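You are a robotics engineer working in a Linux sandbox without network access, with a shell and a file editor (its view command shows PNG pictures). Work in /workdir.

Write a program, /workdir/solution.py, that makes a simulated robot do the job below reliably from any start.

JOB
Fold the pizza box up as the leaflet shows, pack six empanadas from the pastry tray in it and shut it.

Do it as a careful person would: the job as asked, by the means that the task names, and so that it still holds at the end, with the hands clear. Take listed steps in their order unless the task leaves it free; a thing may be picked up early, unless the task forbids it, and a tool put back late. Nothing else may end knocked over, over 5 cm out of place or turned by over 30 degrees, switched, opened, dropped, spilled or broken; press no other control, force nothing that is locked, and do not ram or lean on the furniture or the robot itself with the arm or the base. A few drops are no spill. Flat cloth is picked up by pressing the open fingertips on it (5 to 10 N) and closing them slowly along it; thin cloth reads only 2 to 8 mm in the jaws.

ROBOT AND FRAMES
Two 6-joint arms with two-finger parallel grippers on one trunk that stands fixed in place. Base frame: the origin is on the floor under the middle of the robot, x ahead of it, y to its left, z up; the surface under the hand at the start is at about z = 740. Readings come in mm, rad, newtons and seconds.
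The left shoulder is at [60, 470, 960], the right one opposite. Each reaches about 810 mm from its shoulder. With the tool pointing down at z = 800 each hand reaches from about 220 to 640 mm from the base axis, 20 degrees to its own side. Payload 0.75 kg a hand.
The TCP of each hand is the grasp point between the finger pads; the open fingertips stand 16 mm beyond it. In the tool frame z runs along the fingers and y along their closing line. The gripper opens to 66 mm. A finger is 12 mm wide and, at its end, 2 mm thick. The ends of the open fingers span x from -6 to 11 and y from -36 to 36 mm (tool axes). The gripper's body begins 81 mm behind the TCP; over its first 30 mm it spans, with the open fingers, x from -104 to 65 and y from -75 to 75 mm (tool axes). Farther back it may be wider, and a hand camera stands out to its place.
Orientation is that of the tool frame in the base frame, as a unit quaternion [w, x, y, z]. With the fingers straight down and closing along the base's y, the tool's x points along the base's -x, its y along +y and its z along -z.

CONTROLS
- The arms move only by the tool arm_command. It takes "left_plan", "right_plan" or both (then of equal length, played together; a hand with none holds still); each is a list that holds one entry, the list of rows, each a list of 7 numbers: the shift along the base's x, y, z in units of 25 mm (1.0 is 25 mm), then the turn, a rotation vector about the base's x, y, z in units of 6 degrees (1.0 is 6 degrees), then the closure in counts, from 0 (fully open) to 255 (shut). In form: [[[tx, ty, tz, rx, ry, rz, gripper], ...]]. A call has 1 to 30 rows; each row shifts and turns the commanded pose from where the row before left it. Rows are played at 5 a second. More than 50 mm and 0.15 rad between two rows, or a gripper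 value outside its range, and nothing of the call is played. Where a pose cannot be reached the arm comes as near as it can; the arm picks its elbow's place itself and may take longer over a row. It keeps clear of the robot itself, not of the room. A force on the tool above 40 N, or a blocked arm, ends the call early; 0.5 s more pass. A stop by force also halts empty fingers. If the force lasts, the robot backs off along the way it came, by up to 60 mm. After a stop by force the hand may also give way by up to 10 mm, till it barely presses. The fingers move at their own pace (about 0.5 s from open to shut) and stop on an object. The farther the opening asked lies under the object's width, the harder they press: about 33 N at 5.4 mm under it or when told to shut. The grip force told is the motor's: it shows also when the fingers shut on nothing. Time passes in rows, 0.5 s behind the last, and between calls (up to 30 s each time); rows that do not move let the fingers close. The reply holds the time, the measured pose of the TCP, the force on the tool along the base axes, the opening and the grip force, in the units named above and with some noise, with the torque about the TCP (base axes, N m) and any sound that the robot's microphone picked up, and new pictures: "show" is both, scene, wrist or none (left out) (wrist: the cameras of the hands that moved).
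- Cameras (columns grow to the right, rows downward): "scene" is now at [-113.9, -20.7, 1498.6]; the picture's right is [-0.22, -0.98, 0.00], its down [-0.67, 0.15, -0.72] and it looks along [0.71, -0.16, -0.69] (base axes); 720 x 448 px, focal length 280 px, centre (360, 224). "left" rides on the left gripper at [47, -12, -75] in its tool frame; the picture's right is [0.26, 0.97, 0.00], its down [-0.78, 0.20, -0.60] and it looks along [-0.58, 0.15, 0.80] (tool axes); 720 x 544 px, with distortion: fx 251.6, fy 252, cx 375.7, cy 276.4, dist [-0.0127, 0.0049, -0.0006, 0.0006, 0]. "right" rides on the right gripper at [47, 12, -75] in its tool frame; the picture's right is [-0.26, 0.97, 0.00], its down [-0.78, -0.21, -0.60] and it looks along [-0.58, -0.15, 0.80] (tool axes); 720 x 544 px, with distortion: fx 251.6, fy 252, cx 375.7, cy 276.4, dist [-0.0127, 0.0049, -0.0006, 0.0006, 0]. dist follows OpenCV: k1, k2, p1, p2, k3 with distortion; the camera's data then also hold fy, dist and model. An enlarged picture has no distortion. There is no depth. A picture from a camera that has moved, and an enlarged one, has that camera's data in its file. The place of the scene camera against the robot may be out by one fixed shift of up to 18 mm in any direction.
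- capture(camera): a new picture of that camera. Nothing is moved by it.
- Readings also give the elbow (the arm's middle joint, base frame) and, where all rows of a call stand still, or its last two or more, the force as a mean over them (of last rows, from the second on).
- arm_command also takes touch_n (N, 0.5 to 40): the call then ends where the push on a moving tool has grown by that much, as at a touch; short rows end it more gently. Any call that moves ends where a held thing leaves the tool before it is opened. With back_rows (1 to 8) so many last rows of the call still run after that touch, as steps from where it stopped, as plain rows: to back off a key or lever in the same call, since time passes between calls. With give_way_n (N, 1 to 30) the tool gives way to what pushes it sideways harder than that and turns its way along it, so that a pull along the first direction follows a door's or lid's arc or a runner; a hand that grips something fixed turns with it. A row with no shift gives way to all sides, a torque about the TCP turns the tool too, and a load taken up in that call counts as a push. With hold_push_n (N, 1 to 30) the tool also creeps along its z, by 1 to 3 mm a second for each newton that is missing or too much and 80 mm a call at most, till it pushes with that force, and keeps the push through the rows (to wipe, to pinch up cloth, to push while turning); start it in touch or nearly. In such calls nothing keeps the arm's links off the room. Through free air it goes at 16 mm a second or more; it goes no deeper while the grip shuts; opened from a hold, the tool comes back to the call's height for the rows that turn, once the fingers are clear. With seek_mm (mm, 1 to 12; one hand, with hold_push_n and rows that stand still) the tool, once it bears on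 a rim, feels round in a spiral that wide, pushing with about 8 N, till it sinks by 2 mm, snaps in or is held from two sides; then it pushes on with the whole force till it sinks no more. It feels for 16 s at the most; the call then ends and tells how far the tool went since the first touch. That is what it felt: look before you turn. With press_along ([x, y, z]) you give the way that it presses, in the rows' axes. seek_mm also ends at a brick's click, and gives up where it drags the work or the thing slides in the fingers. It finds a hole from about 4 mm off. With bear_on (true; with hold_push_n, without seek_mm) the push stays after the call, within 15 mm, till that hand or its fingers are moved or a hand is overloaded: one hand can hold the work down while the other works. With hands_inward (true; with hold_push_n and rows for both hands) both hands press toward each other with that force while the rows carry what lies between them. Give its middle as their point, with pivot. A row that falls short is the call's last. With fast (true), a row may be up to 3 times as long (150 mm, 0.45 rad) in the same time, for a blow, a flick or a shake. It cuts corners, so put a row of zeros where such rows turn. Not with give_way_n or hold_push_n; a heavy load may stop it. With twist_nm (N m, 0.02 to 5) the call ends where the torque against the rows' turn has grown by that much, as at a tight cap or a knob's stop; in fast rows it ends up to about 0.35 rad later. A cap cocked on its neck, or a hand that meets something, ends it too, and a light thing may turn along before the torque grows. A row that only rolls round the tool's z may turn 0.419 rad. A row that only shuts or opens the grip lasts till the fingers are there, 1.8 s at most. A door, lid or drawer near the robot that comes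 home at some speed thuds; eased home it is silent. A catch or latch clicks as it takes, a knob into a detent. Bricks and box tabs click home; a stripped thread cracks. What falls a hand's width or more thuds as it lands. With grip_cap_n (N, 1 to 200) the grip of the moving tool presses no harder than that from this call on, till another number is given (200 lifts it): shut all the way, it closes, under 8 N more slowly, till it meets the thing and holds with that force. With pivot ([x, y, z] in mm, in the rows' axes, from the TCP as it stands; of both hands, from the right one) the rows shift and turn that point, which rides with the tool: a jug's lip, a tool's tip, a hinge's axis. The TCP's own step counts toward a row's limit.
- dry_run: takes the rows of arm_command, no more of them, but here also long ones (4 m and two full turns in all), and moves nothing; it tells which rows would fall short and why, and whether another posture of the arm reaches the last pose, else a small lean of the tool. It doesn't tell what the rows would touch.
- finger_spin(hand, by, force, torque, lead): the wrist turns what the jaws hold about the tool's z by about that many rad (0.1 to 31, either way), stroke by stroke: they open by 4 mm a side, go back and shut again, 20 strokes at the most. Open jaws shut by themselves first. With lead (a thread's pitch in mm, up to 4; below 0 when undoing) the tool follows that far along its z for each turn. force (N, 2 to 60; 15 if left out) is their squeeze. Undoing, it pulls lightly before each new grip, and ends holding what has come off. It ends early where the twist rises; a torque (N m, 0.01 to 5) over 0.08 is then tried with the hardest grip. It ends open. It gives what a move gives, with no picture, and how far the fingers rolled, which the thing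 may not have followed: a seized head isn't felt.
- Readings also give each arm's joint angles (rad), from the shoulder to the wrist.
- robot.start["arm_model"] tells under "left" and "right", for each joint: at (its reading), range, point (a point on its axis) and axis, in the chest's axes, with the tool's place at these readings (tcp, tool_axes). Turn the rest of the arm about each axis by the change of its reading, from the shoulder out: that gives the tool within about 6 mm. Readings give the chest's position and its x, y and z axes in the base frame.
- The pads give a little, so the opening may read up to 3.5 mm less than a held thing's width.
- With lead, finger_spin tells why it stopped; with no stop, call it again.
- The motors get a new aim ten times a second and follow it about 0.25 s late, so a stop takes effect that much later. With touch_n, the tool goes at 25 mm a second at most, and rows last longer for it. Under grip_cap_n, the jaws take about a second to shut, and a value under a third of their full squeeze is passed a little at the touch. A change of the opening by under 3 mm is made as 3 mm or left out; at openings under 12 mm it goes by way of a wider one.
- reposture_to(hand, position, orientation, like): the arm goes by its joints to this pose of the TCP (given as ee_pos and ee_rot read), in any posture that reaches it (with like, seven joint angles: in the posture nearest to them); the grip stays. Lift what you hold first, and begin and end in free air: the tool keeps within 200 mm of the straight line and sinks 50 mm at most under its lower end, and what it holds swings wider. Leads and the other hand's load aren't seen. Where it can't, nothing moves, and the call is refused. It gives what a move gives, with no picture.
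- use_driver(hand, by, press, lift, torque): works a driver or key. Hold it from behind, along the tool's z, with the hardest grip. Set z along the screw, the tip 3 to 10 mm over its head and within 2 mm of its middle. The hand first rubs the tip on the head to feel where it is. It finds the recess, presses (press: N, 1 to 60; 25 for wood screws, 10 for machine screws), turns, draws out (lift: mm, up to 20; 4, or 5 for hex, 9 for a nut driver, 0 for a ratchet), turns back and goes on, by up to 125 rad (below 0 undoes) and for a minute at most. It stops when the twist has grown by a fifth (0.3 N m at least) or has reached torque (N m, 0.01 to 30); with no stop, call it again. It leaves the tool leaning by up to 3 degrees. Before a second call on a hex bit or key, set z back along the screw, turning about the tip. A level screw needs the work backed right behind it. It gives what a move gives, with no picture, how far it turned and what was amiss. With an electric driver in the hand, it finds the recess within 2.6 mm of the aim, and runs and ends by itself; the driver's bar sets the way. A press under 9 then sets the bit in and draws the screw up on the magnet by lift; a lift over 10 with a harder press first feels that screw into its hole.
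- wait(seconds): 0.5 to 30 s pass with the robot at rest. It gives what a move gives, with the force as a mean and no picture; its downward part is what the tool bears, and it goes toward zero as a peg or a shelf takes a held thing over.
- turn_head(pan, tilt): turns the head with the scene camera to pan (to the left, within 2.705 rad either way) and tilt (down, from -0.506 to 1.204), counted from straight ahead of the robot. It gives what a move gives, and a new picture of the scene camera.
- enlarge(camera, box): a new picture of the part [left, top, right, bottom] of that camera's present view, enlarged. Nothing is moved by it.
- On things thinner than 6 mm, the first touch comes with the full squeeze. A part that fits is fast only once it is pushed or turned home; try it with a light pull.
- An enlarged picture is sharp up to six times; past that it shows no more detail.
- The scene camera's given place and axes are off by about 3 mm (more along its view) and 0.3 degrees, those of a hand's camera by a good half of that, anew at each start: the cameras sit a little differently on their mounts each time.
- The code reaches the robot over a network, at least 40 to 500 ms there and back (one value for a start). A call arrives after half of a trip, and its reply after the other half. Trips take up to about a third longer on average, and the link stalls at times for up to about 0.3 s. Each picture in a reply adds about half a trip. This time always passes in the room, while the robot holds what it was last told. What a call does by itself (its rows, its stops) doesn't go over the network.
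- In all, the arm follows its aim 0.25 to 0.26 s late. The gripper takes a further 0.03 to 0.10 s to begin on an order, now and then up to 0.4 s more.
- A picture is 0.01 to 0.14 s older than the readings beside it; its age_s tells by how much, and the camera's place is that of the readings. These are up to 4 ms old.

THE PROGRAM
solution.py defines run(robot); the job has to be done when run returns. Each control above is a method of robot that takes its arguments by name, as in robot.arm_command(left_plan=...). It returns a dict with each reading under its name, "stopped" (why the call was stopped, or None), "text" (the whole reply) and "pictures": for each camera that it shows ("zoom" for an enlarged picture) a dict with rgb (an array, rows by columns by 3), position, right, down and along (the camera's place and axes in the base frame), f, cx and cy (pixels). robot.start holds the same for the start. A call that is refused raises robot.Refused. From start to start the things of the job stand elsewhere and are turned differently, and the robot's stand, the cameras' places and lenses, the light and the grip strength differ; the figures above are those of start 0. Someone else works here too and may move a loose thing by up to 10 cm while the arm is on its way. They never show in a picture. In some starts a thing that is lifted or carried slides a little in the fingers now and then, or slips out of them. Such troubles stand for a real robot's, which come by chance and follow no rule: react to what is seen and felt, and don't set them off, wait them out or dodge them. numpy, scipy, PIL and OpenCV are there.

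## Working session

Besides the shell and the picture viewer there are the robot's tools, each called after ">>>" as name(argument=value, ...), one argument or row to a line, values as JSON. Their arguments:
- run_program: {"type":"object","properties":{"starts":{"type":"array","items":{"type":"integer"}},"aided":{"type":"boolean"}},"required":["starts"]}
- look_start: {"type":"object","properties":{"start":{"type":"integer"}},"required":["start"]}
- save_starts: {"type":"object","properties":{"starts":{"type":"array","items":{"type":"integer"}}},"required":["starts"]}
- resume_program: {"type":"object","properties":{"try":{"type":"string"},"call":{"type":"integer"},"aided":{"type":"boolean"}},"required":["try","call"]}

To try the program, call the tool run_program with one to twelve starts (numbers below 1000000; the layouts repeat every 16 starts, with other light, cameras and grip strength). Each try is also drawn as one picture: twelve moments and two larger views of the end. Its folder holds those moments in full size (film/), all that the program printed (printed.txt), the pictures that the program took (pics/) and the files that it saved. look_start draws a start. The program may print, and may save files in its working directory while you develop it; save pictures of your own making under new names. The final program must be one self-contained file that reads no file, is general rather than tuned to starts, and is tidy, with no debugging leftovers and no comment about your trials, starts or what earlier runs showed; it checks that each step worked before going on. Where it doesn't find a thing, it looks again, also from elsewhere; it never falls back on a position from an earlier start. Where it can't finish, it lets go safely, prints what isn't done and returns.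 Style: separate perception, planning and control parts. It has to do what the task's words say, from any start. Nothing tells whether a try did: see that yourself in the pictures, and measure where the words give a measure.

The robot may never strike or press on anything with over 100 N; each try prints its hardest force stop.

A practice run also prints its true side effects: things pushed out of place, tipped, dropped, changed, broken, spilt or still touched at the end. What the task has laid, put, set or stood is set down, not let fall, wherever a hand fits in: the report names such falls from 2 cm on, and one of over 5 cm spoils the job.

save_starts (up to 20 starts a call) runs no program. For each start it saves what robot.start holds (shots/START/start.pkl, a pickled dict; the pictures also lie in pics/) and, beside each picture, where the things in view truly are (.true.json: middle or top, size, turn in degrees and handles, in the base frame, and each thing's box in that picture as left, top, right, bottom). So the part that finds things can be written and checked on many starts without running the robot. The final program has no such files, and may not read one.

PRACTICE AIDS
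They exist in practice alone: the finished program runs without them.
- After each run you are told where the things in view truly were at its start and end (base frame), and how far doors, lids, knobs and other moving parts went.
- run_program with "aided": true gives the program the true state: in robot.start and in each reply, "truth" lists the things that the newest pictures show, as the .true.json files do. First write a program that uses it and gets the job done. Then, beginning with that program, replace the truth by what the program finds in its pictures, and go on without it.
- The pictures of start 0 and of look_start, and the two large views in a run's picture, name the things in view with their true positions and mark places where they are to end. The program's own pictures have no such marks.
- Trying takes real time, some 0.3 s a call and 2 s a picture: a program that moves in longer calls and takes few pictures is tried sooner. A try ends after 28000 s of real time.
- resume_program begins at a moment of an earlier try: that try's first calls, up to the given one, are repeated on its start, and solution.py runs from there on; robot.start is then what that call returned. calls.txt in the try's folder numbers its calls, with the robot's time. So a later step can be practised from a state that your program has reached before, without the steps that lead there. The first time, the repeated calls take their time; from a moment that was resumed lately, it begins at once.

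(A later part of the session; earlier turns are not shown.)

>>> run_program(
  starts=[4,5,6,9,11,13],
  aided=true,
)

```text
start 4: the program ran to its end; ended at 466 s after 268 calls; force stops 0; side effects: none; picture: runs/062_start4/film.png
truly, at the start (base frame, mm): pizza box middle [473.0, -325.0, 741.0], turned -169.0 degrees; empanada middle [582.0, 160.0, 758.0], turned -93.0 degrees; pizza box inside top [473.0, -327.0, 743.0], turned -169.0 degrees; empanada middle [500.0, 168.0, 758.0], turned -97.0 degrees; empanada middle [406.0, 60.0, 758.0], turned -98.0 degrees; empanada middle [489.0, 52.0, 758.0], turned -92.0 degrees; empanada middle [571.0, 44.0, 758.0], turned -99.0 degrees; empanada middle [417.0, 176.0, 758.0], turned -91.0 degrees; pizza box wall top middle [440.0, -164.0, 741.0], turned to -0.0 degrees (shut 90.0, open 0.0); pizza box inner wall middle [435.0, -138.0, 741.0], turned to 0.0 degrees (shut 90.0, open 0.0); pizza box front wall middle [446.0, -192.0, 741.0], turned to -0.0 degrees (shut 90.0, open 0.0); pizza box right front ear middle [298.0, -220.0, 741.0], turned to 0.0 degrees (shut 90.0, open 0.0); pastry tray middle [495.0, 110.0, 746.0], turned -95.0 degrees; pizza box right side middle [324.0, -355.0, 741.0], turned to 0.0 degrees (shut 90.0, open 0.0); pizza box left front ear middle [594.0, -161.0, 741.0], turned to 0.0 degrees (shut 90.0, open 0.0); pizza box left side middle [621.0, -296.0, 741.0], turned to 0.0 degrees (shut 90.0, open 0.0)
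truly, at the end (base frame, mm): pizza box middle [410.0, -345.0, 742.0], turned -178.0 degrees; empanada middle [582.0, 160.0, 758.0], turned -93.0 degrees; pizza box inside top [410.0, -347.0, 743.0], turned -178.0 degrees; empanada middle [500.0, 168.0, 758.0], turned -97.0 degrees; empanada middle [406.0, 60.0, 758.0], turned -98.0 degrees; empanada middle [489.0, 52.0, 758.0], turned -92.0 degrees; empanada middle [571.0, 44.0, 758.0], turned -99.0 degrees; empanada middle [417.0, 176.0, 758.0], turned -91.0 degrees; pizza box lid flap middle [422.0, -739.0, 742.0], turned to 0.0 degrees (shut 90.0, open 0.0); pizza box lid middle [418.0, -612.0, 741.0], turned to 0.0 degrees (shut 90.0, open 0.0); pizza box left lid wing middle [560.0, -611.0, 742.0], turned to 0.1 degrees (shut 90.0, open 0.0); pizza box right lid wing middle [277.0, -620.0, 741.0], turned to -0.5 degrees (shut 90.0, open 0.0); pizza box back wall middle [414.0, -481.0, 742.0], turned to -0.0 degrees (shut 90.0, open 0.0); pizza box left back ear middle [565.0, -476.0, 742.0], turned to 0.0 degrees (shut 90.0, open 0.0); pizza box right back ear middle [263.0, -485.0, 744.0], turned to 0.0 degrees (shut 90.0, open 0.0); pizza box left side middle [561.0, -340.0, 742.0], turned to 0.0 degrees (shut 90.0, open 0.0)
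truly, parts that move: pizza box wall top turns from 90 (shut) to 0 (open) degrees: -0 at the start, -0 to 38.6 on the way, 13.4 at the end; pizza box inner wall turns from 90 (shut) to 0 (open) degrees: 0 at the start, -1 to 14.5 on the way, -1 at the end; pizza box front wall turns from 90 (shut) to 0 (open) degrees: -0 at the start, -0 to 0.1 on the way, 0 at the end; pizza box right front ear turns from 90 (shut) to 0 (open) degrees: 0 at the start, 0 to 0 on the way, 0 at the end; pizza box right side turns from 90 (shut) to 0 (open) degrees: 0 at the start, 0 to 6.1 on the way, 6.1 at the end; pizza box left front ear turns from 90 (shut) to 0 (open) degrees: 0 at the start, 0 to 0 on the way, 0 at the end; pizza box left side turns from 90 (shut) to 0 (open) degrees: 0 at the start, 0 to 0.4 on the way, 0 at the end; pizza box right lid wing turns from 90 (shut) to 0 (open) degrees: 0 at the start, -1.2 to 0.1 on the way, -0.5 at the end

start 5: the program ran to its end; ended at 515 s after 294 calls; force stops 0; side effects: none; picture: runs/062_start5/film.png
truly, at the start (base frame, mm): pizza box middle [397.0, -354.0, 741.0], turned 180.0 degrees; empanada middle [448.0, -16.0, 758.0], turned -89.0 degrees; pizza box inside top [397.0, -356.0, 743.0], turned 180.0 degrees; empanada middle [531.0, -18.0, 758.0], turned -96.0 degrees; empanada middle [368.0, 103.0, 758.0], turned -88.0 degrees; empanada middle [365.0, -13.0, 758.0], turned -95.0 degrees; empanada middle [534.0, 98.0, 758.0], turned -90.0 degrees; empanada middle [451.0, 100.0, 758.0], turned -94.0 degrees; pizza box front wall middle [397.0, -218.0, 741.0], turned to -0.0 degrees (shut 90.0, open 0.0); pizza box wall top middle [397.0, -190.0, 741.0], turned to -0.0 degrees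 (shut 90.0, open 0.0); pizza box inner wall middle [397.0, -163.0, 741.0], turned to 0.0 degrees (shut 90.0, open 0.0); pizza box right front ear middle [246.0, -216.0, 741.0], turned to 0.0 degrees (shut 90.0, open 0.0); pizza box right side middle [245.0, -354.0, 741.0], turned to 0.0 degrees (shut 90.0, open 0.0); pizza box left front ear middle [548.0, -217.0, 741.0], turned to 0.0 degrees (shut 90.0, open 0.0); pizza box left side middle [548.0, -354.0, 741.0], turned to 0.0 degrees (shut 90.0, open 0.0); pastry tray middle [450.0, 42.0, 746.0], turned -92.0 degrees
truly, at the end (base frame, mm): pizza box middle [420.0, -349.0, 742.0], turned -177.0 degrees; empanada middle [448.0, -16.0, 758.0], turned -89.0 degrees; pizza box inside top [420.0, -351.0, 743.0], turned -177.0 degrees; empanada middle [531.0, -18.0, 758.0], turned -96.0 degrees; empanada middle [368.0, 103.0, 758.0], turned -88.0 degrees; empanada middle [365.0, -13.0, 758.0], turned -95.0 degrees; empanada middle [534.0, 98.0, 758.0], turned -90.0 degrees; empanada middle [451.0, 100.0, 758.0], turned -94.0 degrees; pizza box lid flap middle [438.0, -743.0, 742.0], turned to 0.0 degrees (shut 90.0, open 0.0); pizza box lid middle [432.0, -616.0, 741.0], turned to 0.0 degrees (shut 90.0, open 0.0); pizza box left lid wing middle [574.0, -613.0, 742.0], turned to 0.1 degrees (shut 90.0, open 0.0); pizza box right lid wing middle [291.0, -626.0, 742.0], turned to 0.1 degrees (shut 90.0, open 0.0); pizza box back wall middle [426.0, -485.0, 742.0], turned to -0.0 degrees (shut 90.0, open 0.0); pizza box left back ear middle [577.0, -478.0, 742.0], turned to 0.0 degrees (shut 90.0, open 0.0); pizza box right back ear middle [277.0, -492.0, 752.0], turned to 0.0 degrees (shut 90.0, open 0.0); pizza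 box left side middle [571.0, -342.0, 742.0], turned to 0.1 degrees (shut 90.0, open 0.0)
truly, parts that move: pizza box front wall turns from 90 (shut) to 0 (open) degrees: -0 at the start, -0.1 to 0.1 on the way, 0.1 at the end; pizza box wall top turns from 90 (shut) to 0 (open) degrees: -0 at the start, -0 to 10.8 on the way, 10.8 at the end; pizza box inner wall turns from 90 (shut) to 0 (open) degrees: 0 at the start, -0.9 to 0 on the way, -0.9 at the end; pizza box right front ear turns from 90 (shut) to 0 (open) degrees: 0 at the start, 0 to 0 on the way, 0 at the end; pizza box right side turns from 90 (shut) to 0 (open) degrees: 0 at the start, 0 to 58.2 on the way, 24.7 at the end; pizza box left front ear turns from 90 (shut) to 0 (open) degrees: 0 at the start, 0 to 0 on the way, 0 at the end; pizza box left side turns from 90 (shut) to 0 (open) degrees: 0 at the start, 0 to 0.4 on the way, 0.1 at the end; pizza box lid turns from 90 (shut) to 0 (open) degrees: 0 at the start, 0 to 0 on the way, 0 at the end

start 6: the program ran to its end; ended at 599 s after 341 calls; force stops 4, the hardest at 49 N; side effects: none; picture: runs/062_start6/film.png
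truly, at the start (base frame, mm): pizza box middle [403.0, -372.0, 741.0], turned -178.0 degrees; empanada middle [327.0, -11.0, 758.0], turned -92.0 degrees; pizza box inside top [403.0, -374.0, 743.0], turned -178.0 degrees; empanada middle [421.0, 96.0, 758.0], turned -93.0 degrees; empanada middle [256.0, 112.0, 758.0], turned -91.0 degrees; empanada middle [410.0, -19.0, 758.0], turned -99.0 degrees; empanada middle [338.0, 104.0, 758.0], turned -97.0 degrees; empanada middle [245.0, -3.0, 758.0], turned -98.0 degrees; pastry tray middle [333.0, 46.0, 746.0], turned -95.0 degrees; pizza box front wall middle [398.0, -236.0, 741.0], turned to -0.0 degrees (shut 90.0, open 0.0); pizza box wall top middle [397.0, -208.0, 741.0], turned to -0.0 degrees (shut 90.0, open 0.0); pizza box inner wall middle [396.0, -181.0, 741.0], turned to 0.0 degrees (shut 90.0, open 0.0); pizza box right side middle [251.0, -378.0, 741.0], turned to 0.0 degrees (shut 90.0, open 0.0); pizza box left side middle [554.0, -367.0, 741.0], turned to 0.0 degrees (shut 90.0, open 0.0); pizza box back wall middle [407.0, -508.0, 741.0], turned to -0.0 degrees (shut 90.0, open 0.0); pizza box right front ear middle [247.0, -240.0, 741.0], turned to 0.0 degrees (shut 90.0, open 0.0)
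truly, at the end (base frame, mm): pizza box middle [415.0, -339.0, 742.0], turned -178.0 degrees; empanada middle [327.0, -11.0, 758.0], turned -92.0 degrees; pizza box inside top [415.0, -341.0, 743.0], turned -178.0 degrees; empanada middle [421.0, 96.0, 758.0], turned -93.0 degrees; empanada middle [256.0, 112.0, 758.0], turned -91.0 degrees; empanada middle [410.0, -19.0, 758.0], turned -99.0 degrees; empanada middle [338.0, 104.0, 758.0], turned -97.0 degrees; empanada middle [245.0, -3.0, 758.0], turned -98.0 degrees; pizza box lid flap middle [430.0, -733.0, 742.0], turned to 0.0 degrees (shut 90.0, open 0.0); pizza box lid middle [425.0, -606.0, 741.0], turned to 0.0 degrees (shut 90.0, open 0.0); pizza box left lid wing middle [567.0, -604.0, 742.0], turned to 0.5 degrees (shut 90.0, open 0.0); pizza box right lid wing middle [284.0, -615.0, 742.0], turned to 2.5 degrees (shut 90.0, open 0.0); pizza box back wall middle [420.0, -475.0, 741.0], turned to 0.0 degrees (shut 90.0, open 0.0); pizza box left back ear middle [571.0, -469.0, 742.0], turned to 0.1 degrees (shut 90.0, open 0.0); pizza box right back ear middle [270.0, -480.0, 745.0], turned to 0.1 degrees (shut 90.0, open 0.0); pizza box left side middle [566.0, -333.0, 742.0], turned to 0.1 degrees (shut 90.0, open 0.0)
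truly, parts that move: pizza box front wall turns from 90 (shut) to 0 (open) degrees: -0 at the start, -0 to 0.1 on the way, 0 at the end; pizza box wall top turns from 90 (shut) to 0 (open) degrees: -0 at the start, -0 to 0.8 on the way, 0.6 at the end; pizza box inner wall turns from 90 (shut) to 0 (open) degrees: 0 at the start, -0.1 to 0.2 on the way, -0.1 at the end; pizza box right side turns from 90 (shut) to 0 (open) degrees: 0 at the start, 0 to 8.7 on the way, 8.7 at the end; pizza box left side turns from 90 (shut) to 0 (open) degrees: 0 at the start, 0 to 0.5 on the way, 0.1 at the end; pizza box back wall turns from 90 (shut) to 0 (open) degrees: -0 at the start, -0 to -0 on the way, 0 at the end; pizza box right front ear turns from 90 (shut) to 0 (open) degrees: 0 at the start, 0 to 0 on the way, 0 at the end; pizza box left front ear turns from 90 (shut) to 0 (open) degrees: 0 at the start, 0 to 0 on the way, 0 at the end

start 9: the program ran to its end; ended at 590 s after 339 calls; force stops 0; side effects: none; picture: runs/062_start9/film.png
truly, at the start (base frame, mm): pizza box middle [373.0, -314.0, 741.0], turned 172.0 degrees; empanada middle [408.0, 30.0, 758.0], turned -97.0 degrees; pizza box inside top [373.0, -315.0, 743.0], turned 172.0 degrees; empanada middle [414.0, 146.0, 758.0], turned -91.0 degrees; empanada middle [248.0, 155.0, 758.0], turned -89.0 degrees; empanada middle [325.0, 34.0, 758.0], turned -90.0 degrees; empanada middle [331.0, 150.0, 758.0], turned -95.0 degrees; empanada middle [242.0, 39.0, 758.0], turned -96.0 degrees; pastry tray middle [328.0, 92.0, 746.0], turned -93.0 degrees; pizza box front wall middle [392.0, -179.0, 741.0], turned to -0.0 degrees (shut 90.0, open 0.0); pizza box wall top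 middle [396.0, -151.0, 741.0], turned to -0.0 degrees (shut 90.0, open 0.0); pizza box inner wall middle [400.0, -124.0, 741.0], turned to 0.0 degrees (shut 90.0, open 0.0); pizza box left front ear middle [542.0, -198.0, 741.0], turned to 0.0 degrees (shut 90.0, open 0.0); pizza box left side middle [523.0, -335.0, 741.0], turned to 0.0 degrees (shut 90.0, open 0.0); pizza box right front ear middle [243.0, -157.0, 741.0], turned to 0.0 degrees (shut 90.0, open 0.0); pizza box right side middle [224.0, -293.0, 741.0], turned to 0.0 degrees (shut 90.0, open 0.0)
truly, at the end (base frame, mm): pizza box middle [427.0, -340.0, 742.0], turned -177.0 degrees; empanada middle [408.0, 30.0, 758.0], turned -97.0 degrees; pizza box inside top [427.0, -341.0, 743.0], turned -177.0 degrees; empanada middle [414.0, 146.0, 758.0], turned -91.0 degrees; empanada middle [248.0, 155.0, 758.0], turned -89.0 degrees; empanada middle [325.0, 34.0, 758.0], turned -90.0 degrees; empanada middle [331.0, 150.0, 758.0], turned -95.0 degrees; empanada middle [242.0, 39.0, 758.0], turned -96.0 degrees; pizza box lid flap middle [449.0, -733.0, 742.0], turned to 0.1 degrees (shut 90.0, open 0.0); pizza box lid middle [442.0, -607.0, 741.0], turned to 0.0 degrees (shut 90.0, open 0.0); pizza box left lid wing middle [583.0, -602.0, 742.0], turned to 0.1 degrees (shut 90.0, open 0.0); pizza box right lid wing middle [301.0, -618.0, 742.0], turned to 0.1 degrees (shut 90.0, open 0.0); pizza box back wall middle [435.0, -476.0, 742.0], turned to 0.0 degrees (shut 90.0, open 0.0); pizza box left back ear middle [585.0, -467.0, 742.0], turned to 0.4 degrees (shut 90.0, open 0.0); pizza box right back ear middle [284.0, -484.0, 742.0], turned to 0.0 degrees (shut 90.0, open 0.0); pizza box left side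 middle [578.0, -331.0, 742.0], turned to 0.1 degrees (shut 90.0, open 0.0)
truly, parts that move: pizza box front wall turns from 90 (shut) to 0 (open) degrees: -0 at the start, -0 to -0 on the way, -0 at the end; pizza box wall top turns from 90 (shut) to 0 (open) degrees: -0 at the start, -0 to 0.8 on the way, 0.3 at the end; pizza box inner wall turns from 90 (shut) to 0 (open) degrees: 0 at the start, -0.2 to 0.1 on the way, -0.2 at the end; pizza box left front ear turns from 90 (shut) to 0 (open) degrees: 0 at the start, 0 to 0 on the way, 0 at the end; pizza box left side turns from 90 (shut) to 0 (open) degrees: 0 at the start, 0 to 0.7 on the way, 0.1 at the end; pizza box right front ear turns from 90 (shut) to 0 (open) degrees: 0 at the start, 0 to 0.1 on the way, 0.1 at the end; pizza box right side turns from 90 (shut) to 0 (open) degrees: 0 at the start, 0 to 1.3 on the way, 1.3 at the end; pizza box back wall turns from 90 (shut) to 0 (open) degrees: -0 at the start, -0 to -0 on the way, 0 at the end

start 11: the program ran to its end; ended at 506 s after 301 calls; force stops 2, the hardest at 164 N; side effects: none; picture: runs/062_start11/film.png
truly, at the start (base frame, mm): pizza box middle [484.0, -330.0, 741.0], turned 177.0 degrees; empanada middle [588.0, 171.0, 758.0], turned -89.0 degrees; pizza box inside top [484.0, -331.0, 743.0], turned 177.0 degrees; empanada middle [422.0, 175.0, 758.0], turned -87.0 degrees; empanada middle [505.0, 173.0, 758.0], turned -93.0 degrees; empanada middle [502.0, 57.0, 758.0], turned -88.0 degrees; empanada middle [419.0, 59.0, 758.0], turned -94.0 degrees; empanada middle [585.0, 55.0, 758.0], turned -95.0 degrees; pizza box right front ear middle [342.0, -184.0, 741.0], turned to 0.0 degrees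 (shut 90.0, open 0.0); pizza box front wall middle [492.0, -194.0, 741.0], turned to -0.0 degrees (shut 90.0, open 0.0); pizza box wall top middle [494.0, -166.0, 741.0], turned to -0.0 degrees (shut 90.0, open 0.0); pizza box inner wall middle [496.0, -139.0, 741.0], turned to 0.0 degrees (shut 90.0, open 0.0); pizza box right side middle [334.0, -321.0, 741.0], turned to 0.0 degrees (shut 90.0, open 0.0); pizza box left front ear middle [643.0, -201.0, 741.0], turned to 0.0 degrees (shut 90.0, open 0.0); pizza box right back ear middle [326.0, -456.0, 741.0], turned to 0.0 degrees (shut 90.0, open 0.0); pizza box back wall middle [476.0, -466.0, 741.0], turned to -0.0 degrees (shut 90.0, open 0.0)
truly, at the end (base frame, mm): pizza box middle [424.0, -355.0, 742.0], turned 178.0 degrees; empanada middle [588.0, 171.0, 758.0], turned -89.0 degrees; pizza box inside top [424.0, -357.0, 743.0], turned 178.0 degrees; empanada middle [422.0, 175.0, 758.0], turned -87.0 degrees; empanada middle [505.0, 173.0, 758.0], turned -93.0 degrees; empanada middle [502.0, 57.0, 758.0], turned -88.0 degrees; empanada middle [419.0, 59.0, 758.0], turned -94.0 degrees; empanada middle [585.0, 55.0, 758.0], turned -95.0 degrees; pizza box lid flap middle [412.0, -749.0, 742.0], turned to 0.1 degrees (shut 90.0, open 0.0); pizza box lid middle [416.0, -622.0, 741.0], turned to 0.0 degrees (shut 90.0, open 0.0); pizza box left lid wing middle [557.0, -630.0, 742.0], turned to 0.2 degrees (shut 90.0, open 0.0); pizza box right lid wing middle [275.0, -621.0, 741.0], turned to -1.1 degrees (shut 90.0, open 0.0); pizza box back wall middle [420.0, -491.0, 742.0], turned to -0.0 degrees (shut 90.0, open 0.0); pizza box left back ear middle [571.0, -495.0, 742.0], turned to 1.1 degrees (shut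 90.0, open 0.0); pizza box right back ear middle [270.0, -486.0, 749.0], turned to 0.0 degrees (shut 90.0, open 0.0); pizza box right side middle [274.0, -351.0, 750.0], turned to 18.9 degrees (shut 90.0, open 0.0)
truly, parts that move: pizza box right front ear turns from 90 (shut) to 0 (open) degrees: 0 at the start, 0 to 0 on the way, 0 at the end; pizza box front wall turns from 90 (shut) to 0 (open) degrees: -0 at the start, -0.1 to 0.1 on the way, 0.1 at the end; pizza box wall top turns from 90 (shut) to 0 (open) degrees: -0 at the start, -0 to 8.6 on the way, 8.6 at the end; pizza box inner wall turns from 90 (shut) to 0 (open) degrees: 0 at the start, -1.3 to 0 on the way, -0.3 at the end; pizza box right side turns from 90 (shut) to 0 (open) degrees: 0 at the start, 0 to 58.1 on the way, 18.9 at the end; pizza box left front ear turns from 90 (shut) to 0 (open) degrees: 0 at the start, 0 to 1.3 on the way, 1.2 at the end; pizza box right back ear turns from 90 (shut) to 0 (open) degrees: 0 at the start, 0 to 0.1 on the way, 0 at the end; pizza box back wall turns from 90 (shut) to 0 (open) degrees: -0 at the start, -0.1 to -0 on the way, -0 at the end

start 13: the program ran to its end; ended at 593 s after 319 calls; force stops 6, the hardest at 53 N; side effects: none; picture: runs/062_start13/film.png
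truly, at the start (base frame, mm): pizza box middle [311.0, -311.0, 741.0], turned -176.0 degrees; empanada middle [258.0, 29.0, 758.0], turned -90.0 degrees; pizza box inside top [311.0, -313.0, 743.0], turned -176.0 degrees; empanada middle [423.0, 37.0, 758.0], turned -91.0 degrees; empanada middle [341.0, 33.0, 758.0], turned -84.0 degrees; empanada middle [335.0, 149.0, 758.0], turned -89.0 degrees; empanada middle [418.0, 153.0, 758.0], turned -85.0 degrees; empanada middle [252.0, 145.0, 758.0], turned -83.0 degrees; pastry tray middle [338.0, 91.0, 746.0], turned -87.0 degrees; pizza box front wall middle [302.0, -175.0, 741.0], turned to -0.0 degrees (shut 90.0, open 0.0); pizza box left front ear middle [452.0, -164.0, 741.0], turned to 0.0 degrees (shut 90.0, open 0.0); pizza box wall top middle [300.0, -147.0, 741.0], turned to -0.0 degrees (shut 90.0, open 0.0); pizza box inner wall middle [298.0, -120.0, 741.0], turned to 0.0 degrees (shut 90.0, open 0.0); pizza box left side middle [462.0, -301.0, 741.0], turned to 0.0 degrees (shut 90.0, open 0.0); pizza box leaflet middle [670.0, -224.0, 873.0], turned -94.0 degrees; pizza box right side middle [160.0, -322.0, 741.0], turned to 0.0 degrees (shut 90.0, open 0.0)
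truly, at the end (base frame, mm): pizza box middle [426.0, -341.0, 742.0], turned -177.0 degrees; empanada middle [258.0, 29.0, 758.0], turned -90.0 degrees; pizza box inside top [426.0, -342.0, 743.0], turned -177.0 degrees; empanada middle [423.0, 37.0, 758.0], turned -91.0 degrees; empanada middle [341.0, 33.0, 758.0], turned -84.0 degrees; empanada middle [335.0, 149.0, 758.0], turned -89.0 degrees; empanada middle [418.0, 153.0, 758.0], turned -85.0 degrees; empanada middle [252.0, 145.0, 758.0], turned -83.0 degrees; pizza box lid flap middle [450.0, -734.0, 743.0], turned to 4.5 degrees (shut 90.0, open 0.0); pizza box lid middle [442.0, -608.0, 741.0], turned to 0.0 degrees (shut 90.0, open 0.0); pizza box left lid wing middle [584.0, -602.0, 742.0], turned to 0.1 degrees (shut 90.0, open 0.0); pizza box right lid wing middle [301.0, -619.0, 744.0], turned to 7.4 degrees (shut 90.0, open 0.0); pizza box back wall middle [434.0, -477.0, 742.0], turned to -0.0 degrees (shut 90.0, open 0.0); pizza box left back ear middle [585.0, -467.0, 744.0], turned to 0.1 degrees (shut 90.0, open 0.0); pizza box right back ear middle [284.0, -485.0, 743.0], turned to 0.1 degrees (shut 90.0, open 0.0); pizza box left side middle [577.0, -332.0, 744.0], turned to 5.0 degrees (shut 90.0, open 0.0)
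truly, parts that move: pizza box front wall turns from 90 (shut) to 0 (open) degrees: -0 at the start, -0.1 to -0 on the way, -0 at the end; pizza box left front ear turns from 90 (shut) to 0 (open) degrees: 0 at the start, 0 to 0 on the way, -0 at the end; pizza box wall top turns from 90 (shut) to 0 (open) degrees: -0 at the start, -0 to 39.5 on the way, 14.7 at the end; pizza box inner wall turns from 90 (shut) to 0 (open) degrees: 0 at the start, -0.6 to 14.5 on the way, -0.6 at the end; pizza box left side turns from 90 (shut) to 0 (open) degrees: 0 at the start, 0 to 5 on the way, 5 at the end; pizza box right side turns from 90 (shut) to 0 (open) degrees: 0 at the start, 0 to 3.5 on the way, 3.5 at the end; pizza box back wall turns from 90 (shut) to 0 (open) degrees: -0 at the start, -0.1 to -0 on the way, -0 at the end; pizza box lid turns from 90 (shut) to 0 (open) degrees: 0 at the start, 0 to 0 on the way, 0 at the end
```

```bash
cd /workdir; for d in runs/062*; do echo $d; grep -h -E "^T |stop|BL|Trace" $d/out.txt | cut -c1-170; done
```

```text
runs/062_start11
   stop#63 right hand): the force on the tool passed its limit at 45 N 
T c9r6   fs  r-2.8 F12,19,14 lvl 4.9 x[ 1.3  3.1 -0.9] dx -2.0 g59,46/55 n10,0 t2.2 phi 0/57  rest 0.0 #66
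T c16f3  fs  r-2.8 F14,19,11 lvl 4.6 x[ 1.2  1.9 -2. ] dx -3.9 g56,44/53 n2,0 t1.6 phi 0/54  rest 0.1 #76
T c12r6  fs  r-2.8 F12,16,15 lvl 4.1 x[-0.8  0.5 -0.3] dx -0.2 g60,47/56 n10,0 t2.1 phi 0/59  rest 0.1 #86
T c12f3  fs  r-2.8 F13,20,12 lvl 4.5 x[-0.1 -0.3  0.9] dx -2.2 g60,47/56 n8,0 t1.8 phi 0/59  rest 0.0 #96
T c16f3  ns  r-2.8 F19,17,8 lvl 4.9 x[-1.6 -4.4 -0.3] dx -1.5 g61,46/56 n15,0 t1.6 phi 0/58  rest 0.0 #115
T c12r6  ns  r-2.8 F22,18,16 lvl 4.6 x[ 0.  -1.  -1.1] dx -1.5 g61,44/55 n10,0 t1.7 phi 1/57  rest 0.6 #125
T c12f3  ns  r-2.8 F18,28,26 lvl 4.4 x[-1.1 -1.1 -2. ] dx -0.7 g60,54/55 n10,5 t1.1 phi 58/57  rest 18.7 #135
   stop#151 right hand): the force on the tool passed its limit at 164 N 
T c12r6  wt  r-2.8 F11,20,18 lvl 4.9 x[ 1.2  2.1 -2.1] dx -1.2 g60,46/57 n10,0 t2.2 phi 6/53  rest 8.6 #154
T c12f3  fw  r-2.8 F11,17,13 lvl 4.8 x[1.  0.6 1.2] dx -2.5 g61,40/51 n10,0 t1.9 phi 0/71  rest 0.1 #181
T c9r6   fw  r-2.8 F14,20,16 lvl 4.5 x[ 1.1  4.  -1.3] dx -2.2 g60,43/50 n8,0 t2.0 phi 0/69  rest 0.3 #191
T c16f3  fw  r-2.8 F16,18,11 lvl 4.4 x[-0.6 -0.8 -0.4] dx -1.1 g61,40/51 n17,0 t1.7 phi 0/71  rest 0.1 #201
T c12r6  fw  r-2.8 F11,19,14 lvl 4.7 x[ 1.8  2.3 -1.7] dx -2.6 g59,39/50 n10,0 t2.0 phi 0/68  rest 0.2 #211
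T c9r6   nw  r-2.8 F12,17,12 lvl 4.9 x[-1.4 -1.5 -1.1] dx -2.0 g61,41/50 n8,0 t1.9 phi -0/69  rest -0.3 #225
T c16f3  nw  r-2.8 F9,18,14 lvl 4.7 x[-0.5 -0.8 -0.5] dx -2.6 g61,41/50 n14,0 t1.1 phi -1/70  rest -0.9 #235
T c12r6  nw  r-2.8 F11,16,14 lvl 4.4 x[-1.4 -2.5 -0.8] dx -1.9 g61,39/50 n9,0 t1.8 phi -0/70  rest -0.3 #245
T c12f3  nw  r-2.8 F13,23,17 lvl 4.2 x[ 0.3 -1.9 -3.2] dx -1.2 g59,39/49 n10,0 t1.2 phi -1/68  rest -1.1 #255
T c16f3  f   r-2.8 F10,16,15 lvl 5.8 x[-1.7 -0.7 -0.5] dx -3.7 g59,40/50 n13,0 t1.2 phi 0/67  rest 0.0 #268
T c12r6  f   r-2.8 F14,18,16 lvl 6.1 x[ 1.6  0.7 -0.5] dx -5.3 g58,42/49 n10,0 t1.8 phi 0/65  rest 0.1 #278
T c12f3  f   r-2.8 F22,21,25 lvl 5.7 x[ 1.8  0.6 -1.8] dx -3.7 g60,41/50 n10,0 t1.2 phi 0/65  rest 0.1 #288
T c9r6   f   r-2.8 F20,19,17 lvl 5.4 x[-1.8 -0.2 -1.2] dx -1.7 g62,40/51 n7,0 t1.9 phi 0/68  rest 0.1 #298
runs/062_start13
T c12f3  fs  r-2.8 F8,18,16 lvl 2.2 x[-0.9  0.1  1.6] dx -0.8 g62,48/57 n10,0 t2.0 phi 0/60  rest 0.1 #72
   stop#79 right hand): the force on the tool passed its limit at 40 N 
T c9r6   fs  r-2.8 F9,19,18 lvl 1.5 x[-1.2  0.8 -0.6] dx -0.6 g60,45/56 n9,0 t2.3 phi 0/58  rest 0.2 #82
T c16f3  fs  r-2.8 F12,20,21 lvl 1.8 x[-1.9 -1.   1.3] dx -1.0 g62,45/57 n16,0 t2.2 phi 4/60  rest 4.4 #92
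   stop#112 right hand): the force on the tool passed its limit at 44 N 
T c9r6   ns  r-2.8 F6,2,2 lvl 2.5 x[-0.1 -0.6 -2. ] dx -4.1 g59,59/53 n0,0 t0.0 phi 0/54 STOP rest 0.0 #115
T c16f3  ns  r-2.8 F10,24,14 lvl 3.3 x[-1.6 -3.   0. ] dx -5.4 g58,45/54 n6,0 t1.3 phi 4/55  rest 3.5 #125
   stop#130 right hand): the force on the tool passed its limit at 53 N 
T c12r6  ns  r-2.8 F13,11,11 lvl 2.0 x[-0.6 -0.8 -2.6] dx -2.2 g63,63/54 n2,2 t0.0 phi 4/55 STOP rest 3.5 #133
   stop#138 right hand): the force on the tool passed its limit at 46 N 
T c12f3  ns  r-2.8 F5,9,9 lvl 2.1 x[ 1.2  0.3 -3.4] dx -4.8 g61,61/52 n2,2 t0.0 phi 4/52 STOP rest 3.5 #141
   stop#158 right hand): the force on the tool passed its limit at 47 N 
T c16f3  wt  r-2.8 F10,17,15 lvl 3.3 x[-0.3  0.8  1.3] dx -4.4 g58,46/56 n3,0 t1.9 phi 0/53  rest 0.6 #161
   stop#169 right hand): the force on the tool passed its limit at 50 N 
T c12r6  wt  r-2.8 F14,18,17 lvl 3.0 x[-0.5 -0.   0.7] dx -0.3 g62,55/58 n10,5 t2.0 phi 54/55  rest 14.7 #172
T c12r6  fw  r-2.8 F8,19,13 lvl 1.9 x[0.6 1.9 0.8] dx -2.0 g62,40/51 n9,0 t2.0 phi 0/72  rest 0.1 #192
T c12f3  fw  r-2.8 F12,19,10 lvl 1.2 x[-0.1  3.  -1.1] dx 0.1 g61,40/50 n9,0 t1.8 phi 0/71  rest 0.1 #203
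T c9r6   fw  r-2.8 F12,17,14 lvl 2.2 x[ 0.6  2.9 -1. ] dx -1.5 g61,41/50 n6,0 t2.1 phi 0/70  rest 0.1 #213
T c16f3  fw  r-2.8 F12,16,10 lvl 1.4 x[-1.1  3.  -0.8] dx -1.1 g61,43/50 n15,0 t1.8 phi 0/71  rest 0.0 #223
T c12f3  nw  r-2.8 F7,17,19 lvl 1.8 x[-1.1 -1.3 -2.3] dx -1.7 g59,42/50 n9,0 t1.4 phi 0/69  rest 0.1 #243
T c9r6   nw  r-2.8 F6,21,19 lvl 1.5 x[-0.5 -2.1 -3.2] dx -1.7 g58,42/49 n10,0 t2.0 phi 0/67  rest 0.1 #253
T c16f3  nw  r-2.8 F5,23,16 lvl 1.5 x[-1.  -2.  -2.8] dx -2.7 g58,38/49 n16,0 t1.8 phi 0/67  rest 0.4 #263
T c12r6  nw  r-2.8 F5,20,16 lvl 1.4 x[-2.  -3.9 -3.6] dx -1.9 g58,42/49 n10,0 t1.9 phi 7/67  rest 7.4 #273
T c9r6   f   r-2.8 F11,16,17 lvl 2.1 x[-1.8 -2.7  0.4] dx -0.0 g62,44/52 n10,0 t2.0 phi 0/71  rest 0.4 #286
T c16f3  f   r-2.8 F6,16,16 lvl 2.8 x[-2.1 -0.4  0.8] dx -1.2 g63,41/52 n16,0 t1.9 phi 0/71  rest 0.6 #296
T c12r6  f   r-2.8 F18,21,16 lvl 2.1 x[-1.  -1.8 -0.1] dx 0.1 g62,44/51 n10,0 t1.9 phi 2/70  rest 1.7 #306
T c12f3  f   r-2.8 F9,20,15 lvl 2.4 x[-0.3  0.1 -0.5] dx -0.1 g62,40/51 n9,0 t1.7 phi 4/70  rest 4.5 #316
runs/062_start4
T c9r6   fs  r-2.8 F12,20,11 lvl 4.6 x[ 0.9  2.8 -1.8] dx -1.8 g59,46/55 n9,0 t2.1 phi 0/57  rest 0.0 #65
T c16f3  fs  r-2.8 F11,20,14 lvl 3.9 x[ 0.3  0.5 -0.3] dx -1.6 g61,45/56 n16,0 t1.6 phi 0/58  rest 0.0 #75
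T c12r6  fs  r-2.8 F14,19,10 lvl 3.6 x[ 1.6  3.  -3.1] dx -2.9 g57,45/53 n10,0 t2.5 phi 0/54  rest 0.0 #85
T c12f3  fs  r-2.8 F15,19,14 lvl 3.4 x[-0.3  0.6 -0.7] dx 0.1 g61,48/56 n9,0 t1.6 phi 0/58  rest 0.1 #95
T c16f3  ns  r-2.8 F14,23,16 lvl 3.4 x[-0.8 -2.5 -1.9] dx -1.5 g60,45/55 n15,0 t1.2 phi 6/57  rest 6.1 #109
T c12r6  wt  r-2.8 F20,22,18 lvl 4.4 x[0.6 1.2 0.5] dx -0.7 g61,54/58 n10,5 t2.2 phi 53/55  rest 13.4 #128
T c12f3  fw  r-2.8 F12,19,11 lvl 4.1 x[ 0.1 -0.1  0.5] dx -0.9 g62,40/51 n10,0 t1.7 phi 0/73  rest 0.1 #148
T c9r6   fw  r-2.8 F17,21,17 lvl 3.8 x[-1.3 -1.6  0.3] dx -0.2 g62,40/51 n9,0 t2.8 phi 0/72  rest 0.1 #158
T c16f3  fw  r-2.8 F10,20,11 lvl 4.5 x[ 0.9  2.4 -0.7] dx -4.0 g58,39/49 n10,0 t1.8 phi 0/68  rest 0.1 #168
T c12r6  fw  r-2.8 F10,18,18 lvl 4.2 x[ 0.5  1.7 -1. ] dx -4.2 g58,38/49 n9,0 t2.3 phi 0/67  rest 0.1 #178
T c9r6   nw  r-2.8 F14,24,17 lvl 3.5 x[-2.  -0.8 -2.4] dx -0.5 g59,39/50 n8,0 t1.7 phi -1/69  rest -0.7 #192
T c16f3  nw  r-2.8 F10,19,17 lvl 3.2 x[-1.9 -1.8 -0.1] dx -2.9 g60,40/50 n13,0 t1.1 phi -1/70  rest -1.2 #202
T c12r6  nw  r-2.8 F10,19,21 lvl 3.1 x[-0.8 -1.2 -0.7] dx -0.9 g60,43/51 n9,0 t1.9 phi -0/71  rest -0.2 #212
T c12f3  nw  r-2.8 F5,18,15 lvl 3.1 x[-1.6 -4.  -1.8] dx -0.7 g60,39/50 n10,0 t1.3 phi -1/70  rest -0.7 #222
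T c16f3  f   r-2.8 F14,20,15 lvl 4.0 x[0.4 1.5 0.4] dx -1.2 g62,40/52 n15,0 t1.7 phi 0/71  rest 0.0 #235
T c12r6  f   r-2.8 F10,17,17 lvl 4.2 x[-1.3  1.3 -1.4] dx -0.2 g61,43/51 n9,0 t1.8 phi 0/69  rest 0.1 #245
T c12f3  f   r-2.8 F12,18,18 lvl 4.2 x[-1.9 -0.6  0.9] dx -0.5 g64,44/52 n10,0 t1.3 phi 0/71  rest 0.1 #255
T c9r6   f   r-2.8 F19,21,17 lvl 3.9 x[-1.3 -0.9 -0.2] dx -0.5 g62,40/51 n5,0 t1.8 phi 0/70  rest 0.0 #265
runs/062_start5
T c12f3  fs  r-2.8 F17,19,11 lvl 5.3 x[ 1.3  2.7 -1.9] dx -2.2 g57,44/54 n10,0 t1.7 phi 0/56  rest 0.0 #57
T c9r6   fs  r-2.8 F15,20,19 lvl 5.4 x[-1.9  1.  -0.2] dx -1.7 g60,45/56 n8,0 t2.6 phi 0/58  rest 0.0 #67
T c16f3  fs  r-2.8 F13,19,12 lvl 5.7 x[ 0.6  0.3 -0.3] dx -3.4 g59,46/55 n9,0 t1.7 phi 0/56  rest 0.1 #77
T c12r6  fs  r-2.8 F14,17,16 lvl 5.9 x[-1.1  0.3  0.8] dx -3.3 g59,46/55 n9,0 t2.1 phi 0/57  rest 0.1 #87
T c9r6   ns  r-2.8 F10,19,11 lvl 5.3 x[-1.4 -0.7 -0.3] dx -1.4 g61,47/56 n9,0 t1.8 phi 0/58  rest 0.0 #106
T c16f3  ns  r-2.8 F8,14,11 lvl 5.8 x[ 1.5  0.1 -1.2] dx -5.9 g58,43/53 n9,0 t1.2 phi 0/53  rest 0.0 #116
T c12r6  ns  r-2.8 F28,24,22 lvl 5.9 x[-2.1 -5.2 -0.7] dx -0.7 g60,53/56 n9,8 t1.8 phi 58/58  rest 24.7 #126
T c16f3  wt  r-2.8 F19,20,15 lvl 5.0 x[ 1.8  3.2 -2. ] dx -0.9 g59,46/57 n16,0 t1.8 phi 0/53  rest 0.3 #145
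   stop#151 held
T c12r6  wt  r-2.8 F13,18,2 lvl 5.8 x[-0.5  1.6 -0.3] dx -0.5 g60,48/58 n9,0 t3.2 phi 10/54 STOP rest 10.8 #154
T c12r6  fw  r-2.8 F14,19,14 lvl 6.0 x[ 1.5  3.6 -2.3] dx -4.3 g57,38/49 n9,0 t2.1 phi 0/65  rest 0.2 #174
T c12f3  fw  r-2.8 F16,15,10 lvl 6.0 x[-1.8 -0.1  0.8] dx -1.2 g60,41/51 n9,0 t1.7 phi 0/73  rest 0.1 #184
T c9r6   fw  r-2.8 F17,21,18 lvl 5.7 x[ 1.3  2.3 -2. ] dx -5.4 g56,38/48 n8,0 t2.2 phi 0/65  rest 0.4 #194
T c16f3  fw  r-2.8 F11,20,13 lvl 5.1 x[ 1.   3.2 -2.5] dx -2.8 g58,41/49 n13,0 t1.6 phi 0/67  rest 0.1 #204
T c12f3  nw  r-2.8 F14,22,14 lvl 5.5 x[-4.1 -3.7 -0. ] dx -0.2 g61,40/51 n10,0 t1.2 phi 0/72  rest 0.1 #218
T c9r6   nw  r-2.8 F17,23,16 lvl 5.1 x[-2.2 -2.7 -0.7] dx -1.0 g60,42/51 n6,0 t1.8 phi 0/71  rest 0.1 #228
T c16f3  nw  r-2.8 F19,18,18 lvl 5.1 x[ 0.5 -0.4 -0.9] dx -2.9 g60,41/50 n13,0 t1.2 phi 0/69  rest 0.1 #238
T c12r6  nw  r-2.8 F19,22,17 lvl 4.8 x[-1.8 -2.9 -0.9] dx -0.7 g59,40/50 n12,0 t1.8 phi 0/71  rest 0.1 #248
T c9r6   f   r-2.8 F20,23,19 lvl 5.4 x[-1.   0.4 -0.4] dx -1.1 g62,41/51 n7,0 t1.8 phi 0/70  rest 0.0 #261
T c16f3  f   r-2.8 F17,22,17 lvl 5.8 x[-0.7 -0.9 -1.3] dx -1.9 g60,39/51 n16,0 t1.7 phi 0/68  rest 0.0 #271
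T c12r6  f   r-2.8 F16,19,16 lvl 6.5 x[-0.4  0.2  0.2] dx -2.7 g61,40/51 n9,0 t1.8 phi 0/69  rest 0.0 #281
T c12f3  f   r-2.8 F14,16,16 lvl 6.1 x[-0.4 -1.5  0.1] dx -0.5 g62,44/51 n10,0 t1.2 phi 0/70  rest 0.0 #291
runs/062_start6
T c12r6  fs  r-2.8 F16,20,19 lvl 4.4 x[-0.7 -0.1 -0.7] dx 0.0 g60,44/56 n10,0 t2.2 phi 0/58  rest 0.0 #57
T c12f3  fs  r-2.8 F12,19,13 lvl 4.0 x[-1.   0.8 -0.5] dx -1.4 g60,45/56 n10,0 t1.9 phi 0/58  rest 0.0 #68
T c9r6   fs  r-2.8 F15,18,18 lvl 4.0 x[-0.7  0.5  0.6] dx -1.3 g62,48/56 n8,0 t2.1 phi 0/59  rest 0.1 #78
   stop#86 right hand): the force on the tool passed its limit at 48 N 
T c16f3  fs  r-2.8 F16,18,11 lvl 4.4 x[-1.2  0.6  1.2] dx -2.6 g59,47/56 n6,0 t1.9 phi 0/58  rest 0.1 #89
T c12f3  ns  r-2.8 F11,16,13 lvl 4.8 x[-0.4 -0.3 -1.9] dx -1.7 g60,45/55 n10,0 t1.8 phi 0/56  rest 0.0 #126
T c9r6   ns  r-2.8 F18,24,15 lvl 4.3 x[-0.3 -0.9 -2.2] dx -2.4 g59,43/54 n8,0 t1.8 phi 0/56  rest 0.0 #136
T c16f3  ns  r-2.8 F23,28,17 lvl 4.2 x[ 0.1  0.2 -1.1] dx -5.1 g58,43/53 n8,0 t1.2 phi 9/54  rest 8.7 #146
   stop#163 right hand): the force on the tool passed its limit at 45 N 
T c9r6   wt  r-2.8 F15,18,15 lvl 4.3 x[-0.1 -0.4 -0.2] dx -0.2 g61,50/58 n8,0 t1.8 phi 0/54  rest 0.5 #166
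T c16f3  wt  r-2.8 F18,18,14 lvl 4.6 x[-0.4  0.7 -0.5] dx -2.2 g60,48/57 n11,0 t1.5 phi 0/53  rest 0.6 #177
T c12r6  wt  r-2.8 F14,14,9 lvl 5.0 x[-0.5 -0.7 -0.4] dx -1.9 g60,47/57 n11,0 t1.8 phi 0/54  rest 0.2 #187
   stop#195 right hand): the force on the tool passed its limit at 49 N 
T c12f3  wt  r-2.8 F13,18,17 lvl 4.5 x[1.  0.9 0.3] dx -3.7 g59,48/56 n8,0 t1.8 phi 0/53  rest 0.6 #198
T c16f3  fw  r-2.8 F15,19,12 lvl 3.1 x[ 1.2  2.5 -1.6] dx -1.5 g60,40/50 n14,0 t1.7 phi 0/70  rest 0.1 #219
T c12r6  fw  r-2.8 F10,20,17 lvl 3.5 x[ 1.1  2.5 -1.2] dx -1.4 g60,42/50 n10,0 t2.0 phi 0/70  rest 0.1 #229
T c12f3  fw  r-2.8 F13,19,13 lvl 3.1 x[-0.8  3.5 -1.3] dx -0.7 g60,40/50 n11,0 t1.9 phi 0/70  rest 0.1 #240
   stop#248 right hand): the force on the tool passed its limit at 48 N 
T c9r6   fw  r-2.8 F14,20,15 lvl 3.3 x[ 1.2  3.1 -1.4] dx -0.4 g60,42/50 n7,0 t2.0 phi 0/70  rest 0.5 #251
T c12r6  nw  r-2.8 F8,17,14 lvl 4.0 x[-0.8 -0.8 -2.3] dx -3.2 g60,39/49 n10,0 t1.9 phi 0/67  rest 0.1 #265
T c12f3  nw  r-2.8 F14,26,18 lvl 3.3 x[-2.  -1.8 -2.3] dx -1.1 g60,42/50 n11,0 t1.7 phi 0/69  rest 0.1 #275
T c9r6   nw  r-2.8 F12,22,18 lvl 3.7 x[-1.9 -0.8 -2.3] dx -0.2 g60,41/50 n8,0 t1.8 phi 0/69  rest 0.5 #285
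T c16f3  nw  r-2.8 F9,20,15 lvl 3.8 x[-1.5 -0.8 -2.1] dx -3.0 g59,40/49 n14,0 t1.2 phi 2/67  rest 2.5 #295
T c12f3  f   r-2.8 F11,19,16 lvl 4.3 x[-0.3  2.1 -1.1] dx -0.9 g61,40/51 n10,0 t1.4 phi 0/69  rest 0.0 #308
T c9r6   f   r-2.8 F12,20,18 lvl 4.5 x[ 1.  -0.2 -0.6] dx -1.1 g61,40/51 n8,0 t1.8 phi 0/70  rest 0.0 #318
T c16f3  f   r-2.8 F13,17,15 lvl 4.9 x[0.6 1.7 0.4] dx -2.0 g62,42/51 n16,0 t1.7 phi 0/70  rest 0.1 #328
T c12r6  f   r-2.8 F10,18,16 lvl 4.8 x[ 0.6  2.2 -0.3] dx -0.8 g62,42/51 n11,0 t1.8 phi 0/70  rest 0.0 #338
runs/062_start9
T c9r6   fs  r-2.8 F11,18,18 lvl 5.9 x[ 0.1 -0.2 -0.1] dx -3.3 g59,45/55 n9,0 t2.0 phi 0/57  rest 0.1 #65
T c16f3  fs  r-2.8 F16,18,16 lvl 5.1 x[-1.   1.9 -1.3] dx -2.3 g58,44/55 n12,0 t1.9 phi 0/56  rest 0.1 #75
T c12r6  fs  r-2.8 F16,18,17 lvl 5.6 x[0.  0.1 0.6] dx -3.5 g59,44/55 n7,0 t1.9 phi 0/57  rest 0.1 #85
T c12f3  fs  r-2.8 F13,16,16 lvl 4.9 x[-0.5 -0.6 -0.1] dx -1.1 g60,45/56 n12,0 t1.9 phi 0/59  rest 0.1 #95
T c16f3  ns  r-2.8 F18,19,12 lvl 5.4 x[-0.5 -1.2 -1. ] dx -2.9 g60,45/55 n14,0 t1.7 phi 0/56  rest 0.1 #114
T c12r6  ns  r-2.8 F19,27,13 lvl 5.0 x[-1.7 -5.3 -0.5] dx -2.1 g60,45/55 n12,0 t1.8 phi 0/57  rest 0.4 #124
T c12f3  ns  r-2.8 F21,18,11 lvl 5.5 x[ 0.2  0.4 -0.9] dx -3.7 g59,44/54 n12,0 t1.7 phi 1/56  rest 0.6 #134
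T c9r6   ns  r-2.8 F23,26,16 lvl 5.0 x[-1.4 -3.  -2. ] dx -1.5 g58,45/55 n8,0 t1.8 phi 1/57  rest 1.3 #144
T c12r6  wt  r-2.8 F18,19,16 lvl 5.1 x[ 0.3 -0.9 -1. ] dx -0.8 g59,48/57 n12,0 t2.3 phi 0/54  rest 0.3 #163
T c12f3  wt  r-2.8 F19,20,18 lvl 4.7 x[-1.5 -0.4 -0.7] dx 0.0 g60,49/57 n11,0 t1.8 phi 0/54  rest 0.3 #173
T c9r6   wt  r-2.8 F17,20,17 lvl 5.0 x[-1.9 -0.6 -0.8] dx -0.6 g60,49/57 n9,0 t1.8 phi 0/54  rest 0.3 #183
T c16f3  wt  r-2.8 F18,21,17 lvl 4.8 x[-1.2 -0.1 -0.7] dx -0.1 g60,47/57 n12,0 t1.3 phi 0/54  rest 0.3 #193
T c12f3  fw  r-2.8 F11,15,11 lvl 5.0 x[ 0.3  2.3 -1.6] dx -1.3 g60,40/50 n10,0 t1.6 phi 0/70  rest 0.2 #213
T c9r6   fw  r-2.8 F13,17,19 lvl 5.3 x[0.  0.3 0.4] dx -4.8 g59,38/50 n8,0 t1.8 phi 0/68  rest 0.1 #223
T c16f3  fw  r-2.8 F11,16,12 lvl 5.2 x[-2.4 -0.1  0.5] dx -3.1 g59,40/50 n9,0 t1.6 phi 0/70  rest 0.1 #233
T c12r6  fw  r-2.8 F15,19,18 lvl 4.5 x[ 0.7  2.4 -2.6] dx -4.8 g56,38/48 n8,0 t1.9 phi 0/65  rest 0.1 #243
T c9r6   nw  r-2.8 F11,16,15 lvl 4.5 x[ 0.2 -0.4 -1.4] dx -2.4 g60,42/50 n8,0 t1.8 phi 0/69  rest 0.2 #257
T c16f3  nw  r-2.8 F12,23,17 lvl 4.2 x[-0.3 -2.6 -1.7] dx -3.0 g60,39/49 n15,0 t1.7 phi 0/68  rest 0.1 #267
T c12r6  nw  r-2.8 F14,19,15 lvl 4.4 x[-1.3 -1.  -0.5] dx -2.0 g61,40/50 n12,0 t1.8 phi 0/70  rest 0.1 #277
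T c12f3  nw  r-2.8 F13,22,15 lvl 4.4 x[ 0.2 -1.3 -0.6] dx -2.4 g61,40/50 n12,0 t1.7 phi 0/70  rest 0.1 #287
T c16f3  f   r-2.8 F12,19,16 lvl 4.8 x[0.3 1.1 0. ] dx -1.6 g62,44/51 n15,0 t1.7 phi 0/70  rest 0.0 #306
T c12r6  f   r-2.8 F10,18,13 lvl 5.2 x[-2.4 -0.3 -0.7] dx -0.0 g61,40/51 n11,0 t1.8 phi 0/70  rest 0.1 #316
T c12f3  f   r-2.8 F10,18,14 lvl 5.3 x[-1.2 -0.   0.2] dx -0.7 g62,40/52 n10,0 t1.8 phi 0/71  rest 0.1 #326
T c9r6   f   r-2.8 F18,22,18 lvl 5.0 x[-1.8  0.9  1.3] dx -0.2 g63,41/52 n6,0 t1.8 phi 0/72  rest 0.1 #336
```

```bash
cd /workdir/dev; python3 lg.py 062_start11 146 153 2>&1 | cut -c1-330 | head -60; cat lg.py; python3 -c "import mujoco" 
```

```text
146 r 4 [ 398 -122  772] z [ 1 -6] F [2 0 1] g 66.0 66 f 0  
147 r 2 [ 396 -123  760] z [ 0 -6] F [-2 -2  2] g 66.0 66 f 0  
148 r 5 [ 398 -119  758] z [ 0 -4] F [-3 -4 11] g 65.3 66 f 0  
149 r 6 [ 398 -121  758] z [ 0 -4] F [ 0  1 20] g 60.0 54 f 10  
150 r 8 [ 390 -136  772] z [ 0 45] F [ 1  1 18] g 45.6 48 f 0  
151 r 13 [ 376 -131  774] z [-3 46] F [ 0 -2  9] g 54.7 66 f 0 STOP 
152 r 10 [ 403 -119  842] z [ 1 -2] F [-4 -5  0] g 63.6 66 f 0  
from rp import *
run=runpath(sys.argv[1]); log=pickle.load(open(run+'/log.pkl','rb'))
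for j in range(int(sys.argv[2])-1,min(len(log),int(sys.argv[3]))):
    n,k,r,P=log[j]
    if n!='arm_command': continue
    h='left' if 'left_plan' in k else 'right'
    R=Rotation.from_quat(np.roll(r[h+'_ee_rot'],-1)).as_matrix(); rows=np.array(k[h+'_plan'][0])
    print(j+1,h[0],len(rows),np.array(r[h+'_ee_pos']).round().astype(int),'z',np.degrees(np.arcsin(R[:2,2])).round().astype(int),'F',np.array(r[h+'_force']).round().astype(int),'g',r[h+'_finger_gap'],round(66*(1-rows[-1,6]/255)),'f',round(r[h+'_finger_force']),*(['q',np.degrees(np.delete(r[h+'_joint angles'],2)).round().astype(int)] if len(sys.argv)>4 else []),'STOP' if r['stopped'] else '','OOR' if 'out of reach' in r['text'] else '')
```

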